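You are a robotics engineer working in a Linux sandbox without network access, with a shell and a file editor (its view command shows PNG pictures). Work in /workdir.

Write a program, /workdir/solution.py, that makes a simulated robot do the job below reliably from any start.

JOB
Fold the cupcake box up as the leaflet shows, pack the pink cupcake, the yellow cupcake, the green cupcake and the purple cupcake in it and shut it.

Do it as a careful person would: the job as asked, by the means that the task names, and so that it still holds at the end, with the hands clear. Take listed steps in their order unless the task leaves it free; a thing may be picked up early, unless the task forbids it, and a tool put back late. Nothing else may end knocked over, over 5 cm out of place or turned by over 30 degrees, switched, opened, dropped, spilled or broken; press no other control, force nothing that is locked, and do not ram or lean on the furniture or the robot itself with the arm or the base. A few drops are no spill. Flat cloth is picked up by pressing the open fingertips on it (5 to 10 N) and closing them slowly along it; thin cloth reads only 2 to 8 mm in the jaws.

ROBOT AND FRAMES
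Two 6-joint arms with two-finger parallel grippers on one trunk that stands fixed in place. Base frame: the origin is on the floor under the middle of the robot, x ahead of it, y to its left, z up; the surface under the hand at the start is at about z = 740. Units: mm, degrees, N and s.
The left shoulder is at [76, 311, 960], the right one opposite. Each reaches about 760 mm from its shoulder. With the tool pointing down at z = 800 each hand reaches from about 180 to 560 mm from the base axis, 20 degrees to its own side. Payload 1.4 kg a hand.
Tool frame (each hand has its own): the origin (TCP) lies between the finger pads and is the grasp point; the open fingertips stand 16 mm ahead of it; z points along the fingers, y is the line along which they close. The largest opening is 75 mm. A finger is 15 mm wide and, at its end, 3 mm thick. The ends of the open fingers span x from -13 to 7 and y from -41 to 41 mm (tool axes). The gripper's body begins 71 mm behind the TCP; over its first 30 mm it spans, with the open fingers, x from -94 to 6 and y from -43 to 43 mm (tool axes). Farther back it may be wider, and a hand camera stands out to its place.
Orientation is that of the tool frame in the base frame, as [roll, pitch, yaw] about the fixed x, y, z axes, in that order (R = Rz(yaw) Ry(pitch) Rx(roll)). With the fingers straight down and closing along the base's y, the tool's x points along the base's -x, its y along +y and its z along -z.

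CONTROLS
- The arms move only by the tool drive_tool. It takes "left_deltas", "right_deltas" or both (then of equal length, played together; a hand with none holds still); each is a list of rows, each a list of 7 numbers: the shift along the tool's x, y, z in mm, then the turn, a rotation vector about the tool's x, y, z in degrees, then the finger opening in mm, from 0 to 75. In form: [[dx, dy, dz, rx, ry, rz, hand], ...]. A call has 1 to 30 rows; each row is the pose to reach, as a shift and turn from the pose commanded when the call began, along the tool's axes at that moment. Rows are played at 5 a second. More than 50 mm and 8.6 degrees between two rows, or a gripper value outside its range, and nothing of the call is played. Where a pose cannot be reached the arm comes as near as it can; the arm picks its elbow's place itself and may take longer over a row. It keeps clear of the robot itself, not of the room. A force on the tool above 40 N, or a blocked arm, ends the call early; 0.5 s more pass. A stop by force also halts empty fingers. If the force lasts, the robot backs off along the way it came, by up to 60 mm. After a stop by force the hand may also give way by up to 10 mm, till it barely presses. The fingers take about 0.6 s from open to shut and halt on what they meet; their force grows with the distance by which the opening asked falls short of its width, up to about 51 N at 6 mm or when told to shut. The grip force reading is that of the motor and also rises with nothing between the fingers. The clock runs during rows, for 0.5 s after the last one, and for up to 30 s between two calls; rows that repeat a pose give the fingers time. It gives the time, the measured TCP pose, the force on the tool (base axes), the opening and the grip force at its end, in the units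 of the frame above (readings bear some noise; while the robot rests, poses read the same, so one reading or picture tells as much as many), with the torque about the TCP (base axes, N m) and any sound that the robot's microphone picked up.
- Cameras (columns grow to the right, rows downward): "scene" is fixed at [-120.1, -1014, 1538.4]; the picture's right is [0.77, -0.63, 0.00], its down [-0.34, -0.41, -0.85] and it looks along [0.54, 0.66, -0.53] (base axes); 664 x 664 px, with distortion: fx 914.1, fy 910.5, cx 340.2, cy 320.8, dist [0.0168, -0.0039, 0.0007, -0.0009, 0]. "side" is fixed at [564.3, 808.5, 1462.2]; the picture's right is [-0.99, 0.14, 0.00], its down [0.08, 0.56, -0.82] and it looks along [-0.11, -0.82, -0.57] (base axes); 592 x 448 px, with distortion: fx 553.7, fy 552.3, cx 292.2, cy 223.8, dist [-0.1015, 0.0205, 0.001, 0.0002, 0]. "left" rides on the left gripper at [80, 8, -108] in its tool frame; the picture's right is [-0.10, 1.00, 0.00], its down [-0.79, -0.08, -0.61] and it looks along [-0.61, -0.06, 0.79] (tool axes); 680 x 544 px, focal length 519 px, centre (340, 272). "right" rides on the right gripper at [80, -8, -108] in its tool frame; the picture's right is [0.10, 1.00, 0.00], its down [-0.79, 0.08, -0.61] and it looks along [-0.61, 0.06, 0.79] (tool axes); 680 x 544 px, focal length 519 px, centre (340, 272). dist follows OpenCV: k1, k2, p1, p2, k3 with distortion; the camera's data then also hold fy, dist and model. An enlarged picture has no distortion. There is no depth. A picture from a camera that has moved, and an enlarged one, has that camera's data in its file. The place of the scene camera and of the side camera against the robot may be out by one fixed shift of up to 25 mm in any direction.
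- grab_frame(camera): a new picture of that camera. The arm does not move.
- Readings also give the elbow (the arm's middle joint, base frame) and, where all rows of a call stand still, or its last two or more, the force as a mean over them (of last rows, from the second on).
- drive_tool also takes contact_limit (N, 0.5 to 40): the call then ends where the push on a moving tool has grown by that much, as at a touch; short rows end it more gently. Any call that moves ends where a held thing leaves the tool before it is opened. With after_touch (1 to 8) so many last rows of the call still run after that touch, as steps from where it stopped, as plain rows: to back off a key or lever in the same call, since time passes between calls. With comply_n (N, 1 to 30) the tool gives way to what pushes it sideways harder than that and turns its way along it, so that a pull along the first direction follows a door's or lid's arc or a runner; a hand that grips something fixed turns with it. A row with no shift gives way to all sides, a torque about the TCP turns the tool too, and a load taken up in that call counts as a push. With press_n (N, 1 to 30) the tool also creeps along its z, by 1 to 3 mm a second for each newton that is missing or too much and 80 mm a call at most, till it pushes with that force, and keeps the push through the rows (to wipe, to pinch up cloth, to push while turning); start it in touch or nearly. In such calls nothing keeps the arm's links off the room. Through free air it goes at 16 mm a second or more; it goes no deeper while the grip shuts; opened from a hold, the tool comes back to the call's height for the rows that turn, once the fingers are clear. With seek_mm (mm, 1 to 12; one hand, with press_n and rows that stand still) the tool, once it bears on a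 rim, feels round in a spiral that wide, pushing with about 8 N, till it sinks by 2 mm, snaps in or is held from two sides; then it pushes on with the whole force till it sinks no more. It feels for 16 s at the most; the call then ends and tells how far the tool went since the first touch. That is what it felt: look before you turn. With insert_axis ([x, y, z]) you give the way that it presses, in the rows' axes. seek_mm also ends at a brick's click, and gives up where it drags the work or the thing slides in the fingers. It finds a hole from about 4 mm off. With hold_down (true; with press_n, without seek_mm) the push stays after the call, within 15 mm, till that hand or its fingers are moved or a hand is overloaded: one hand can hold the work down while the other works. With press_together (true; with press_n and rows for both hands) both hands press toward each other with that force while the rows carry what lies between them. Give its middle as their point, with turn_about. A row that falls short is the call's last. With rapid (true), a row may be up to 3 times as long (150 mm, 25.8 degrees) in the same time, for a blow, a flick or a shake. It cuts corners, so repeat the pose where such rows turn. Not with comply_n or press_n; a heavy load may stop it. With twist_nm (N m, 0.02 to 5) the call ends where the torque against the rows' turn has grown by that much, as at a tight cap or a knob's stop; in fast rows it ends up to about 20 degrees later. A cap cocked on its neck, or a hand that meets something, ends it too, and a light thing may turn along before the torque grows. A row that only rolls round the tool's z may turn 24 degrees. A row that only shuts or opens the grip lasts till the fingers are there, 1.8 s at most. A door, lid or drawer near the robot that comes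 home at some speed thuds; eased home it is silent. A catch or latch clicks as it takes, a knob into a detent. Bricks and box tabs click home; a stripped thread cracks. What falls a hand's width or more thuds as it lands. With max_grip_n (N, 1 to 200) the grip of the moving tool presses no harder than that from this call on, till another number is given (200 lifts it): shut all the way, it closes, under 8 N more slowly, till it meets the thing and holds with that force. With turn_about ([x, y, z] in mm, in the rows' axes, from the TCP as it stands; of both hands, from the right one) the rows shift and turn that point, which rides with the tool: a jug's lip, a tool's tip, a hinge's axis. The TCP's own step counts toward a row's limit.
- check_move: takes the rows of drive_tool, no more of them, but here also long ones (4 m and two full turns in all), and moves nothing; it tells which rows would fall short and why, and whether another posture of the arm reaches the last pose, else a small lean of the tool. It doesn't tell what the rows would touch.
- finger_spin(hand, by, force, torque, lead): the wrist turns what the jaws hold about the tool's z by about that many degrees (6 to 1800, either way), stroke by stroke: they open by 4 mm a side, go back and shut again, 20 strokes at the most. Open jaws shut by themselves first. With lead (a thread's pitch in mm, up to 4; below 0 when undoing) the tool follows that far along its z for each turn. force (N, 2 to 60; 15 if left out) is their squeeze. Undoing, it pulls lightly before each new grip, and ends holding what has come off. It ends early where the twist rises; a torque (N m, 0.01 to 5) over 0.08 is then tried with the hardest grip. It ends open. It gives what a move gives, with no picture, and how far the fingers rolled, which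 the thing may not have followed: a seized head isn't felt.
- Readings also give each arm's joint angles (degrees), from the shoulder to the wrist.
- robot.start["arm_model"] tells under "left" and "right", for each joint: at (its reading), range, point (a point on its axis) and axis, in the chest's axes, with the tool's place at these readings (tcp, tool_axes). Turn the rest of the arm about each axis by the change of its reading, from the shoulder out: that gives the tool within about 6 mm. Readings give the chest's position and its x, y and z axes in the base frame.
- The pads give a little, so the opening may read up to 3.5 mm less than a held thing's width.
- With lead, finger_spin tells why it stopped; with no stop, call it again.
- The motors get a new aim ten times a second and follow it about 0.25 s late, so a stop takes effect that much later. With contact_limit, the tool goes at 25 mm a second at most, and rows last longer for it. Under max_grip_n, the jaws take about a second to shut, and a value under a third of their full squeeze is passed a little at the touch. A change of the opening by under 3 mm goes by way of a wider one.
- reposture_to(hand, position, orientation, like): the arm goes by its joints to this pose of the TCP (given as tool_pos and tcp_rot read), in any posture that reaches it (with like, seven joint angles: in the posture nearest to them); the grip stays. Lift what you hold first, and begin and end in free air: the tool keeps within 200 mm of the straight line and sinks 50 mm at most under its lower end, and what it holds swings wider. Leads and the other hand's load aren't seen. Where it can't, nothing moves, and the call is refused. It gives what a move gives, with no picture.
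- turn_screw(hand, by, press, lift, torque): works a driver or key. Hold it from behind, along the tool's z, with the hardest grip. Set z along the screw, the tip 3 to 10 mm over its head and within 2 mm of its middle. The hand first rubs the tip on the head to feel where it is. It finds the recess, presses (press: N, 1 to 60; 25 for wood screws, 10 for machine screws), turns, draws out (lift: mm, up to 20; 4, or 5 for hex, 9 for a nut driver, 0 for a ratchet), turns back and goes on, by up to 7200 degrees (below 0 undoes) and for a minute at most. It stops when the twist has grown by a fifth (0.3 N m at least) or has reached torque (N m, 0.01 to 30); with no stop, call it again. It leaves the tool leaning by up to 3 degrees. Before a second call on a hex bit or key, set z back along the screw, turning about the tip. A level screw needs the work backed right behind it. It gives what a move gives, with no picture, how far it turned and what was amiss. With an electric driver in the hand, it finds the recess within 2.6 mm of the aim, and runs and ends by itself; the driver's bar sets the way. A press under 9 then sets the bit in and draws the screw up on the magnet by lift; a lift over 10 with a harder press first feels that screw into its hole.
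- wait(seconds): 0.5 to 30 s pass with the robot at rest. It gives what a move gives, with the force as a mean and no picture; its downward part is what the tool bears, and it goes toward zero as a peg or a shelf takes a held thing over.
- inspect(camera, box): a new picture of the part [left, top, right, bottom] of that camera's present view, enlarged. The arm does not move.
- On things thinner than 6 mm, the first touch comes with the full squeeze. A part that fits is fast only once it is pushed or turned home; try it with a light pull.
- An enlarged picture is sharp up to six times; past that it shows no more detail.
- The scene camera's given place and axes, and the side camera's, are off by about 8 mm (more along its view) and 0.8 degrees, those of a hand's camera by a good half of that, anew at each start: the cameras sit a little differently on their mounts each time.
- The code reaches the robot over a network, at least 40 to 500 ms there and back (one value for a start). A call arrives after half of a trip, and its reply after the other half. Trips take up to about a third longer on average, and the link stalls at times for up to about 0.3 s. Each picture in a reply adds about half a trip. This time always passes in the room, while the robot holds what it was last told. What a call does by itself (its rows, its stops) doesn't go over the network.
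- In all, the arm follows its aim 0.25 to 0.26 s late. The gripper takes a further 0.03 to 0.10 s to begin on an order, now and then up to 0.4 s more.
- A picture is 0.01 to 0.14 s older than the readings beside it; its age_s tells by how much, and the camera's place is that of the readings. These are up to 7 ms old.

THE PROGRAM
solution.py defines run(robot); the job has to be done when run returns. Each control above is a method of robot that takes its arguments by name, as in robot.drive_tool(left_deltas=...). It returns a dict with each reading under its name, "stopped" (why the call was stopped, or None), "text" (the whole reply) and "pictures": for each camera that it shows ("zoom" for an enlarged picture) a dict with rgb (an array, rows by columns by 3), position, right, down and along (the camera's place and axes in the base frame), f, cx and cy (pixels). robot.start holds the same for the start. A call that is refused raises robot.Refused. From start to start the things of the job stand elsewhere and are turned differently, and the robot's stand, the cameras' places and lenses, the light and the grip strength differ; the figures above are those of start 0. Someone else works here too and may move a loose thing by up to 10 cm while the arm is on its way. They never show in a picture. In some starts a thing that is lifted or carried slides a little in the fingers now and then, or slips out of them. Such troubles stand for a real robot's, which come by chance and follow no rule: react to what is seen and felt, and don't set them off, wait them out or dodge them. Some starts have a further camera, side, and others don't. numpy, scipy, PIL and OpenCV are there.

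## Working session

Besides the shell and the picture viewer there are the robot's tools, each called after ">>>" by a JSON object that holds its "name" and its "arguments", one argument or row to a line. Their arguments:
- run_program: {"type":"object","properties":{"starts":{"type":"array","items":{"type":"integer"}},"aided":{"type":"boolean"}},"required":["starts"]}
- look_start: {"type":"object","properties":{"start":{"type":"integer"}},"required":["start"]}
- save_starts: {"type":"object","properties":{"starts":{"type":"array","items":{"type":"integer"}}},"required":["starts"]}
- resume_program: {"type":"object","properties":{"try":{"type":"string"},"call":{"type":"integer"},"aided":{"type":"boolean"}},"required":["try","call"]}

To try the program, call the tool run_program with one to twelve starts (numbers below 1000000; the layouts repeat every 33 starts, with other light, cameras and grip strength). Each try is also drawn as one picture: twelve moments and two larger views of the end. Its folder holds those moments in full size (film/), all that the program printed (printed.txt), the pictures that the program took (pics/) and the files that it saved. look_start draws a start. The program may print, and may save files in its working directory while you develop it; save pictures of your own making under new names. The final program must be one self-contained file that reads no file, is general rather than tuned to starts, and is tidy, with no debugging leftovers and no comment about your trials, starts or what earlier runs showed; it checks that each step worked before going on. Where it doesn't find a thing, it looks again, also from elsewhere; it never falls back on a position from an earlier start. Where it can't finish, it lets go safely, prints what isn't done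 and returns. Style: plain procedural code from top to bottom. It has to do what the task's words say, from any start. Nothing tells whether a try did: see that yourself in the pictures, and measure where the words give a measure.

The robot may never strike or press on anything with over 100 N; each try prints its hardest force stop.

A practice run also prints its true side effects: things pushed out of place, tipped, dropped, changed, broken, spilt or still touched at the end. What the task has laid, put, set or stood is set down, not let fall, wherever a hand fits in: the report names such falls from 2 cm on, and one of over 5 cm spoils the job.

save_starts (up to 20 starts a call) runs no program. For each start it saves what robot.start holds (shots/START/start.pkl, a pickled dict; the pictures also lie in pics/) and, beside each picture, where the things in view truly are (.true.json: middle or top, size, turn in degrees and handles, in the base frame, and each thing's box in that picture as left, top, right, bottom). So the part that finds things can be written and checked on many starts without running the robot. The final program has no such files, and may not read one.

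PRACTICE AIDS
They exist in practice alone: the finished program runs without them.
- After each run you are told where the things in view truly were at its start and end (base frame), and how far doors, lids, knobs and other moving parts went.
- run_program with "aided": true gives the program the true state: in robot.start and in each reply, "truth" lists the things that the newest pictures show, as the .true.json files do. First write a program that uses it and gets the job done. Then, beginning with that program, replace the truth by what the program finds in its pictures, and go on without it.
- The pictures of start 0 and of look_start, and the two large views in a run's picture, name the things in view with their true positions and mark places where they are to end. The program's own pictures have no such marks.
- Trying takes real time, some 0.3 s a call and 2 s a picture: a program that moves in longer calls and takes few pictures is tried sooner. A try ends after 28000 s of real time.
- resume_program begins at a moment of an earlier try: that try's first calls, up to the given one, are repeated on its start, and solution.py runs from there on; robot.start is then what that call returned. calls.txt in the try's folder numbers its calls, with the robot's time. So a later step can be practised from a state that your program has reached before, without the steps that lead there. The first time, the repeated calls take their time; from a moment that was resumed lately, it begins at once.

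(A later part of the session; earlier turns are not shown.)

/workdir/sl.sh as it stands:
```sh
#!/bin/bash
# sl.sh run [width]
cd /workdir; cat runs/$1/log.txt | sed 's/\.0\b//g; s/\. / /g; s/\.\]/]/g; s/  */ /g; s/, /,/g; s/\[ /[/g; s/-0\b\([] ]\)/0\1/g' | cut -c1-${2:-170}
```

```bash
cd /workdir; cat > ss.sh <<'E'
#!/bin/bash
# short log: ss.sh run from-mark
cd /workdir; ./sl.sh $1 400 | sed -n "/MARK ${2:-1}/,\$p" | python3 -c "
import sys,re
skip=False
for l in sys.stdin:
    l=l.rstrip()
    if l.startswith(' place'): skip='[[' in l; print(' >'+l.split('->')[1].rsplit(' ',1)[0],end=''); continue
    if l.startswith('=='): print(); print(l[3:].replace('_task','').replace(chr(39),''),end=''); pend=[]; continue
    if l.startswith(' carried'): pend=[]; print(' c'+l[8:].split(' for')[0],end=''); continue
    if l.startswith(('TROUBLE','FAILED','MARK')): print(' !'+l[:70],end=''); continue
    m=re.findall(r'\b[a-zA-Z]+=-?\d+',l)
    if l.startswith(' felt'): print(l,end='')
    if m and l.startswith(('work','left','look','alone','over','tuck','press')): print(' '+l[0]+l[3]+':'+','.join(m),end='')
print()"
E
chmod +x ss.sh; ./ss.sh 082_start5; ./ss.sh 082_start1
```

```text
 !MARK 1 call 101 t202 {'drive_tool': (59,103),'grab_frame': (32,33),'in
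lever (right side,) t202 > [[480,-120,120]] c 1 [439 -156 123] c 1 [474 -122 124] lk:rs=4
lever (right side,) t297 > [] wk:rs=42,B=14,ls=8 lt:rs=11,B=2,F=2,ls=1 lk:rs=15,B=0
fold (right side,104) t340 > [] felt 2.6 wk:rs=98 lt:rs=56
tilt (left side,55) t372 > [[480,-40,75]] lt:rs=56 c 1 [482 -50 76] wk:rs=55,rbe=2,B=3,ls=27 lt:B=0,ls=12
fold (left side,104) t437 > [] felt -0.4
tilt (left side,55) t471 > [] wk:rs=49,B=4,ls=31 lt:rs=56,B=0,ls=14
fold (left side,104) t512 > [] felt -0.2
tilt (left side,55) t546 > [] wk:rs=48,B=4,ls=31 lt:rs=56,B=0,ls=15
fold (left side,104) t585 > [] felt -0.1 !TROUBLE an arm was held up: stopped in row 8 (right hand): the held th
tilt (left side,55) t612 > [[480,-40,45]] lt:rs=56 c 1 [482 -43 47] wk:rs=48,B=4,ls=36 lt:rs=56,B=0,ls=18
fold (left side,104) t673 > [] felt -0.7 wk:ls=83 lt:ls=47
squeeze (left side,142) t712 > [[440,-80,45]] wk:ls=70 lt:ls=42 c 1 [454 -69 44] wk:ls=125 lt:ls=74
squeeze (left side,142) t773 > [] wk:ls=131 lt:ls=77
squeeze (left side,142) t810 > [] wk:ls=132 lt:ls=78
squeeze (left side,142) t846 > [] wk:ls=131 lt:ls=78
squeeze (left side,142) t882 > [] wk:ls=132 lt:ls=78 !FAILED fold the sides up it did not work in 16 tries !MARK end call 387 t918 {'drive_tool': (246,475),'grab_frame': (74,61),
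 !MARK 1 call 87 t189 {'drive_tool': (48,87),'grab_frame': (29,35),'insp
lever (right side,) t189 > [[480,-120,150]] c 1 [483 -134 149] wk:rs=41,B=13,F=2,ls=7 lt:rs=12,B=2,ls=1 lk:rs=15,B=0
fold (right side,104) t270 > [] felt -0.7 wk:rs=72 lt:rs=40
fold (right side,104) t305 > [] wk:rs=99 lt:rs=56
tilt (left side,55) t339 > [[480,0,105]] lt:rs=56 c 1 [485 -13 105] !TROUBLE an arm was held up: stopped in row 10 (left hand): the held th
tilt (left side,55) t414 > [[480,0,75]] lt:rs=56 c 1 [477 -8 75] wk:rs=54,B=3,ls=32 lt:rs=56,B=0,ls=15
fold (left side,104) t481 > [] felt -2.3 !TROUBLE an arm was held up: stopped in row 8 (right hand): the force o
tilt (left side,55) t504 > [[480,-40,45]] lt:rs=56 c 1 [478 -43 45] wk:rs=45,rbe=3,B=4,ls=43 lt:rs=56,rbe=1,B=0,ls=22
fold (left side,104) t569 > [] felt -2.7 wk:ls=99 lt:ls=56
squeeze (left side,142) t610 > [[440,-80,45]] lt:ls=56 c 1 [451 -72 44] wk:ls=135 lt:ls=80
squeeze (right side,142) t673 > [] wk:rs=127 lt:rs=75
squeeze (left side,142) t711 > [] wk:ls=133 lt:ls=80
squeeze (right side,142) t750 > [] wk:rs=125 lt:rs=75
squeeze (left side,142) t789 > [] wk:ls=134 lt:ls=80
squeeze (right side,142) t828 > [] wk:rs=126 lt:rs=75
squeeze (left side,142) t866 > [] wk:ls=134 lt:ls=80
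squeeze (right side,142) t906 > [] wk:rs=127 lt:rs=75 !FAILED fold the sides up it did not work in 16 tries !MARK end call 355 t944 {'drive_tool': (218,466),'grab_frame': (71,68),
```

```bash
cd /workdir && ./ss.sh 082_start0; ./sl.sh 082_start5 | sed -n '/t372/,/t546/p' | grep -v '^look\| place' | cut -c1-150
```

```text
 !MARK 1 call 101 t237 {'drive_tool': (61,117),'grab_frame': (30,36),'in
lever (left side,) t237 > [[400,-160,-135],[360,-120,-105]] c 2 [406 -156 -139] c 1 [360 -118 -139] !TROUBLE the box cannot be moved that way
lever (left side,) t309 > [[360,-40,-105]] c 1 [361 -54 -140] !TROUBLE the box cannot be moved that way
lever (left side,) t332 > [[400,-80,-90]] c 1 [398 -77 -141] c 2 [392 -84 -125] c 2 [388 -86 -117] wk:ls=2 lk:ls=5
lever (left side,) t473 > [[400,-80,-90]] !TROUBLE the box cannot be moved that way
lever (left side,) t473 > [[400,-80,-90],[440,-40,-75]] !TROUBLE the box cannot be moved that way
lever (left side,) t473 > [[400,-80,-90],[440,-120,-60]] !TROUBLE the box cannot be moved that way
lever (left side,) t473 > [[400,0,-90]] c 1 [402 0 -120] c 2 [399 -2 -111] wk:rs=8,B=15,ls=44 lt:rs=1,F=2,B=3,ls=12 lk:B=0,ls=16
fold (left side,104) t588 > [[360,-40,-135]] c 2 [349 -39 -124] felt -0.2 wk:ls=98 lt:ls=56
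tilt (right side,55) t656 > [[400,40,-105]] lt:ls=56 c 1 [398 26 -106] wk:rs=36,B=4,ls=52,lbe=2 lt:rs=17,B=0,ls=56
fold (right side,104) t723 > [[400,40,-105]] lt:ls=56 c 1 [399 27 -106] felt 0.7 wk:rs=98 lt:rs=56
squeeze (left side,142) t780 > [] wk:ls=134,lbe=-1 lt:ls=80
squeeze (left side,142) t815 > [] wk:lfe=-4,ls=136,lbe=-4 lt:lfe=-1,ls=81,lbe=-1
squeeze (right side,142) t851 > [] wk:rs=128 lt:rs=75
squeeze (right side,142) t886 > [] wk:rs=133 lt:rs=79
squeeze (right side,142) t922 > [] wk:rs=134 lt:rs=80
squeeze (right side,142) t957 > [] wk:rfe=-2,rs=135,rbe=-2 lt:rs=80 !MARK 2 call 412 t993 {'drive_tool': (253,494),'grab_frame': (84,79),'i
ear (right back ear,155) t993 > [] wk:rs=78,F=-9,I=-8,rbe=155,B=2 lt:rbe=93,B=0,lfe=-4 lk:F=-1,T=-2,I=-2,lfe=-2,ls=74
ear (left back ear,155) t1062 > [[400,-80,-75]] c 1 [399 -80 -75] wk:F=-12,B=3,ls=76,lbe=156 lt:F=-8,B=0,lbe=93 lk:F=-2,T=-2,I=-2
ear (right front ear,155) t1156 > [[360,-160,-45]] wk:F=0 c 1 [364 -165 -45] wk:rfe=145,rs=73 lt:rfe=87
ear (left front ear,155) t1256 > [[440,-160,-15]] c 1 [442 -164 -15] wk:lfe=154 lt:lfe=92 !MARK 3 call 528 t1342 {'drive_tool': (337,671),'grab_frame': (98,89),'
tilt (front,35) t1342 > [[400,-160,-30]] c 1 [410 -165 -29] wk:F=35 lt:F=17,I=0
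roll () t1431 > [[400,-160,-15]] c 1 [405 -164 -16] wk:rfe=118,rs=77,F=95,T=52,I=16,lfe=117 an:rfe=123,rs=80,T=57,I=24,lfe=123,ls=80 an:rfe=121,F=93,T=65,I=14,lfe=121 an:rs=82,T=69,I=11,ls=82 an:rfe=83,F=43,T=43,lfe=92
roll () t1511 > [] wk:rfe=121,rs=88,F=89,T=80,I=13,lfe=118,ls=88 an:rfe=103,rs=91,F=80,T=91,I=16,lfe=90,ls=90 an:F=82 !TROUBLE an arm was held up: it fell short lk:rfe=87,rs=81,F=54,T=52,I=12,ls=82
roll () t1568 > [[440,-80,0]] c 1 [441 -86 -1] !TROUBLE an arm was held up: stopped in row 19 (right hand): the force  lk:rfe=87,F=54,lfe=92
roll () t1630 > [[480,-40,15]] c 1 [475 -50 14] wk:rfe=125,rs=88,F=89,T=82,lfe=128,ls=88 an:rfe=89,F=84,T=87,I=14,lfe=117,ls=92 an:rfe=87,rs=81,F=56,T=52,I=12,lfe=92,ls=82
roll () t1705 > [[480,-40,15]] c 1 [477 -48 14] wk:rfe=128,rs=92,F=89,T=84,lfe=127,ls=91 an:rfe=105,F=79,T=90,I=17,lfe=89 an:F=81 an:rfe=87,rs=81,F=57,T=53,I=12,ls=82 lk:F=54
roll () t1779 > [[480,-40,15]] c 1 [480 -45 14] wk:rfe=124,rs=89,F=91,T=80,lfe=122,ls=89 an:rfe=97,rs=90,F=77,T=91,I=15,lfe=96,ls=90 an:rfe=99,F=82,lfe=99 an:rfe=97,I=19 an:rfe=87,rs=81,F=56,T=53,I=12,lfe=88,ls=82 lk:F=54
roll () t1853 > [[480,-40,15]] c 1 [479 -45 14] wk:rfe=128,rs=91,F=89,T=84,lfe=127,ls=91 an:rfe=101,F=77,T=91,I=15,lfe=102 an:rfe=104,F=82,lfe=105 an:rfe=87,rs=81,F=56,T=53,I=12,lfe=87,ls=82 !FAILED roll the front wall it did not work in 8 tries !MARK end call 740 t1927 {'drive_tool': (488,982),'grab_frame': (128,11
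== tilt_task ('left side',55) t372
 way left [1] margin 16
near t381 l [102 -33 32] e [1 2 2] F [-1 0 0] w41 
take t383 l [86 -31 40] e [-5 -1 6] F [0 0 0] w2 box(512,-138,742,122 t0) rs=76 
work t388 l [87 -33 40] e [-5 -1 5] F [0 -3 -1] w2 box(500,-45,742,76 t0) 
left t389 l [119 -14 74] e [-1 -1 -2] F [0 2 0] w40 rs=56 
 carried 1 [482 -50 76] for [480 -40 75]
 way left [10,34] margin 10
hold t407 r [-107 -1 1] e [-2 0 -4] F [2 1 -15] w0 box(499,-45,741,76 t0) 
near t414 l [102 41 31] e [1 2 1] F [-1 0 -1] w40 
take t416 l [84 39 38] e [2 -1 4] F [-1 -1 -1] w2 box(500,-44,741,76 t0) rs=77 
work t419 l [48 38 160] e [17 -2 -1] F [-2 2 0] w2 r [-86 0 5] e [-2 -1 1] F [4 0 -18] w0 box(495,-66,809,76 t43) rs=55 rbe=2 B=3 ls=27 
left t428 l [118 56 74] e [-1 -2 -2] F [1 1 1] w40 box(499,-52,742,77 t0) B=0 ls=12 
== fold_task ('left side',104) t437
 way right [7] margin 16
 felt -0.4
near t450 r [-106 1 23] e [-2 2 1] F [1 -1 0] w45 box(499,-50,742,77 t0) 
take t453 r [-131 10 18] e [-9 10 -16] F [0 0 1] w0 box(502,-32,741,78 t0) F=0 ls=10 
work t457 r [-83 7 34] e [-3 8 -11] F [3 -2 0] w0 
left t467 r [-113 3 88] e [-2 3 -3] F [-1 1 0] w36 
== tilt_task ('left side',55) t471
 way left [10,34] margin 12
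hold t482 r [-106 -4 1] e [-1 -1 -4] F [2 -1 -16] w0 box(501,-33,749,77 t6) B=2 ls=6 
near t489 l [103 43 32] e [2 2 1] F [0 -1 0] w40 box(501,-33,749,77 t5) 
take t491 l [82 42 37] e [0 1 2] F [-1 -3 0] w2 box(502,-32,745,77 t3) rs=74 ls=3 
work t494 l [46 41 159] e [11 0 -1] F [-3 -3 2] w2 r [-81 -2 6] e [-1 -1 1] F [2 -1 -16] w0 box(497,-58,814,77 t48) rs=49 B=4 ls=31 
left t502 l [114 60 74] e [-1 -1 -2] F [1 2 0] w40 box(503,-37,742,78 t0) rs=56 B=0 ls=14 
== fold_task ('left side',104) t512
 way right [7] margin 16
 felt -0.2
near t524 r [-104 1 24] e [-3 1 1] F [2 0 0] w45 box(503,-35,742,78 t0) 
take t527 r [-129 9 16] e [-9 10 -16] F [0 0 0] w0 box(504,-18,741,79 t0) ls=10 
work t531 r [-82 6 33] e [-3 7 -11] F [4 -2 0] w0 
left t541 r [-111 0 86] e [-2 1 -4] F [0 0 0] w36 
```

```bash
cd /workdir && for r in 082_start0 082_start1 082_start5; do ./sl.sh $r | awk '/^==/{s=($2=="squeeze_task")} s' | grep -B2 '^work.* w[3-5][0-9]' | grep -v '^--' | sed 's/ way / /; s/margin.*//; s/box([^)]*)//' | tr '\n' ' ' | sed 's/ \(left\|right\) \[/\n\1 [/g' | cut -c1-170 | head -7; done; grep -l "squeeze" runs/06*/log.txt | head -3
```

```text
left [2]  near t827 l [-58 0 1] e [-4 0 -3] F [0 0 -18] w75  work t832 l [-32 -1 12] e [1 -1 -2] F [6 0 -16] w40 lfe=-4 ls=136 lbe=-4  
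left [3]  near t898 l [60 -3 3] e [1 -3 -3] F [-1 -1 -17] w75  work t903 l [34 -3 12] e [-1 -3 -4] F [-5 0 -17] w36 rs=133  
left [1]  near t933 l [56 -3 2] e [1 -3 -3] F [-1 0 -17] w75  work t938 l [31 -4 12] e [-1 -3 -4] F [-5 1 -18] w38  rs=134  
left [1]  near t969 l [55 -3 2] e [0 -3 -3] F [0 0 -17] w74  work t974 l [29 -4 12] e [-2 -3 -4] F [-5 2 -17] w40  rfe=-2 rs=135 rbe=-2  

left [5]  near t725 l [-61 5 4] e [-6 5 -3] F [1 -1 -18] w75   work t730 l [-39 6 14] e [-7 7 -4] F [6 0 -17] w39  ls=133  
left [4]  near t764 l [56 6 2] e [-3 6 -5] F [2 0 -16] w75  work t770 l [32 2 14] e [-2 3 -2] F [-4 2 -16] w36  rs=125  
left [5]  near t803 l [-62 5 4] e [-7 5 -3] F [1 0 -17] w75  work t808 l [-38 7 13] e [-6 7 -4] F [5 -1 -19] w39  ls=134  
left [4]  near t842 l [56 5 2] e [-3 5 -5] F [0 1 -16] w75  work t847 l [32 2 14] e [-3 2 -2] F [-3 1 -18] w36  rs=126  
left [5]  near t880 l [-62 5 4] e [-7 5 -3] F [2 -1 -17] w75  work t886 l [-37 6 13] e [-6 7 -4] F [4 -2 -17] w38  ls=134  
left [4]  near t919 l [55 5 2] e [-4 5 -5] F [0 0 -17] w75  work t924 l [31 2 14] e [-3 2 -3] F [-4 -1 -18] w36 rs=127  

left [7]  near t785 l [-64 6 2] e [-4 6 -5] F [1 1 -17] w75   work t790 l [-39 6 12] e [-4 7 -4] F [5 -1 -17] w35  ls=131  
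left [7]  near t821 l [-61 6 2] e [-4 6 -5] F [1 1 -17] w75  work t827 l [-36 5 13] e [-4 6 -4] F [5 0 -18] w38  ls=132  
left [7]  near t858 l [-61 6 2] e [-4 6 -5] F [0 0 -17] w74   work t863 l [-37 6 13] e [-4 7 -5] F [4 0 -18] w37  ls=131  
left [7]  near t894 l [-61 6 2] e [-5 6 -5] F [0 2 -16] w75   work t899 l [-36 6 13] e [-4 6 -4] F [4 0 -18] w37  ls=132  
runs/062_start10/log.txt
runs/063_start10/log.txt
runs/066_start10/log.txt
```

```bash
cd /workdir && ls && wc -l src/*.py dev/*.py && cat mk.sh && cat dev/h.py && cat dev/e19.py
```

```text
__pycache__
dev
dry.sh
geo.py
mk.sh
mont.py
pics
runs
shots
sl.sh
solution.py
src
ss.sh
start0
summ.py
topv.py
   141 src/a_kin.py
    52 src/b_box.py
   205 src/c_arm.py
   256 src/d_see.py
    89 src/d_tab.py
   159 src/e_plan.py
   475 src/f_act.py
   142 src/f_cake.py
   288 src/f_job.py
    19 src/f_k_look.py
    11 dev/base0.py
    22 dev/col.py
    44 dev/dry.py
    29 dev/e1.py
    34 dev/e10.py
    20 dev/e11.py
     8 dev/e12.py
    29 dev/e13.py
     5 dev/e14.py
    26 dev/e15.py
     9 dev/e16.py
     5 dev/e17.py
     2 dev/e18.py
     2 dev/e19.py
    27 dev/e2.py
    19 dev/e20.py
    12 dev/e3.py
    14 dev/e4.py
    32 dev/e5.py
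    14 dev/e6.py
    32 dev/e7.py
    20 dev/e8.py
     7 dev/e9.py
    26 dev/feas.py
    23 dev/feas2.py
    29 dev/feas3.py
     1 dev/g.py
    87 dev/h.py
   106 dev/kin.py
    17 dev/lib.py
    74 dev/lid.py
     8 dev/m1.py
    17 dev/m2.py
     6 dev/m3.py
     8 dev/m4.py
     7 dev/m5.py
    12 dev/off.py
     3 dev/t.py
     4 dev/t1.py
    11 dev/t2.py
    14 dev/t3.py
     6 dev/t4.py
     7 dev/t5.py
     4 dev/t6.py
     6 dev/t7.py
    31 dev/t_cal.py
    50 dev/t_cm.py
    44 dev/t_cm2.py
    30 dev/t_cm3.py
    16 dev/t_find.py
    15 dev/t_kin.py
     5 dev/v1.py
    46 dev/v2.py
    25 dev/v3.py
    42 dev/v4.py
    47 dev/x.py
   272 dev/x_act.py
    49 dev/x_cal.py
   120 dev/xlib.py
  3517 total
#!/bin/bash
cd /workdir; cat src/[a-f]*.py dev/h.py "$@" > solution.py; python -m py_compile solution.py

# ================= dev harness
import pickle, json, os, time as _time, traceback
np.set_printoptions(precision=1, suppress=True, linewidth=220)
LOG=open('log.txt','w')
def log(*a): print(*a,file=LOG,flush=True)
TH={}; D={'calls':0,'n':0,'real':{}}; PICS=[]
def _upd(r):
    for t in r.get('truth',[]) or []: TH[t['name'].replace('cupcake box ','')]=t
NAMES={'front wall':'front','wall top':'rim','inner wall':'inner','back wall':'back','lid':'lid','lid flap':'flap','right lid wing':'right wing','left lid wing':'left wing'}
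SHORT={'front':'F','rim':'T','inner':'I','back':'B','lid':'L','flap':'P'}
def short(k): return SHORT.get(k) or ''.join(w[0] for w in k.split())
def true_angles(): return {NAMES.get(k,k):t['now'] for k,t in TH.items() if 'now' in t}
def true_place(): b=TH['cupcake box']; return np.array([*b['centre'][:2],b['yaw']])
def tstr():
    if 'cupcake box' not in TH: return ''
    b=TH['cupcake box']; a=true_angles(); old=D.get('old',{}); s=''
    key=(*b['centre'],b['yaw'],b['tilt'])
    if key!=old.get('box'): s+='box(%d,%d,%d,%d t%d) '%key
    for k,v in a.items():
        if abs(v-old.get(k,0))>1.5: s+='%s=%.0f '%(short(k),v); old[k]=v
    for c in FROSTING:
        t=TH.get(c+' cupcake')
        if t and (np.abs(np.subtract(t['centre'],old.get(c,0))).max()>3 or abs(t['tilt']-old.get(c+'t',0))>8): old[c]=t['centre']; old[c+'t']=t['tilt']; s+='%s(%d,%d,%d t%d) '%(c[:2],*t['centre'],t['tilt'])
    old['box']=key; D['old']=old
    return s
class Proxy:
    def __init__(s,r): s.r=r; s.start=r.start; s.Refused=r.Refused; _upd(r.start)
    def __getattr__(s,n):
        f=getattr(s.r,n)
        def g(**k):
            t0=_time.time(); r=f(**k); D['calls']+=1; _upd(r); D['t']=r.get('time',D.get('t',0)); e=D['real'].setdefault(n,[0,0]); e[0]+=1; e[1]+=_time.time()-t0
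            if n in('grab_frame','inspect'):
                p=r['pictures'][k['camera'] if n=='grab_frame' else 'zoom']
                PICS.append((k['camera'],{**p,'rgb':cv2.imencode('.jpg',np.ascontiguousarray(p['rgb'][...,::-1]),[1,96])[1]},{h:{a:b for a,b in ARM[h]['reading'].items() if a not in('pictures','truth','text','arm_model')} for h in ARM}))
            if n in('drive_tool','wait'):
                odd=[l for l in r['text'].split('\n') if not l.startswith(('left_','right_','time','chest','stops so far')) and 'joints allow' not in l]
                if odd: log('   ODD',str(odd)[:200])
            return r
        return g
def nowB(): return BOX.get('W',np.eye(4)) @ place_pose(true_place())
def say(tag,*hands):
    out=[tag,'t%.0f'%D.get('t',0)]; Bi=inverse(nowB()) if 'cupcake box' in TH else np.eye(4)
    for h in hands:
        r=ARM[h]['reading']; out+=[h[0],apply(Bi,tip_of(tool_pose(h))).round(),'e',(Bi[:3,:3]@(tip_of(tool_pose(h))-tip_of(ARM[h]['step'][0]))).round(),'F',(-Bi[:3,:3]@r[h+'_wrist_force']).round(),'w%.0f'%r[h+'_opening']]
    log(*out,tstr())
GLOBALS=('ARM','CAMERAS','CAST','FIXED','BOX','MAP','CAKES','TH','D')
def slim():
    for a in ARM.values(): a['reading']={k:v for k,v in a['reading'].items() if k not in('pictures','truth')}
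def mark(name):
    slim(); pickle.dump({g:globals()[g] for g in GLOBALS},open('ck_%s.pkl'%name,'wb')); log('MARK',name,'call',D['calls'],'t%.0f'%D['t'],{k:(v[0],int(v[1])) for k,v in D['real'].items()},'cpu %.0f'%_time.process_time())
def restore(run,name):
    for g,v in pickle.load(open('/workdir/runs/%s/ck_%s.pkl'%(run,name),'rb')).items(): globals()[g].update(v)
def dump(tag,**extra):
    slim(); D['n']+=1
    pickle.dump({'pics':list(PICS),'ARM':{h:{**a,'fingers':None if a['fingers'] is None else np.packbits(a['fingers'])} for h,a in ARM.items()},'CAST':CAST,'FIXED':FIXED,'BOX':BOX,'CAKES':CAKES,'TH':TH,'D':D,**extra},open('%s%03d.pkl'%(tag,D['n']),'wb')); PICS.clear()
def truth_look(robot):
    if PICS: dump('other')
    box_views(robot); dump('look',before=D.get('before'))
    take_truth(); say('look n%d c%d'%(D['n'],D['calls']))
def take_truth():
    B=nowB(); BOX['place']=np.array([B[0,3],B[1,3],bearing(B[:3,0])]); BOX['angles'].update(true_angles()); D['before']=(BOX['place'].copy(),dict(BOX['angles']))
def at_look(robot,run,n):
    restore(run,'0'); d=pickle.load(open('/workdir/runs/%s/look%03d.pkl'%(run,n),'rb'))
    for a in d['ARM'].values():
        if a['fingers'] is not None: a['fingers']=np.unpackbits(a['fingers']).reshape(544,680)>0
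    for g in GLOBALS: globals()[g].update(d.get(g,{}))
    robot=Proxy(robot); take_truth(); return robot
def zoom(robot,name,point,r=45,cams=('scene','side')):
    for c in cams:
        v=grab(robot,c) if c in ARM else enlarge(robot,c,point+r*np.vstack([np.eye(3),-np.eye(3)]))
        if v is not None: cv2.imwrite('z_%s_%s.jpg'%(name,c),np.clip(v['rgb'][...,::-1],0,255))
def go(robot,first=0,last=99,run=None,name=None):
    robot=Proxy(robot)
    if run: restore(run,name or str(first-1)); _upd(robot.start)
    else: start_arms(robot)
    try:
        for i,(what,f) in list(enumerate(STAGES))[first:last+1]:
            f(robot)
            if i==0:
                dump('survey')
                if TH:
                    BOX['W']=place_pose(BOX['place'])@inverse(place_pose(true_place())); log('place',BOX['place'],'true',true_place(),{c[:2]:(CAKES[c]-apply(BOX['W'],TH[c+' cupcake']['centre']))[:2].round().tolist() for c in CAKES if c+' cupcake' in TH})
                for h in SIDE: log(h,ARM[h]['offsets'],ARM[h]['base'][:3,3])
            mark(str(i))
    except Trouble as e: log('FAILED',what,e); say('end','left','right'); mark('end')
    except Exception: log(traceback.format_exc())
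look=truth_look
def run(robot): go(robot,0,7)
```

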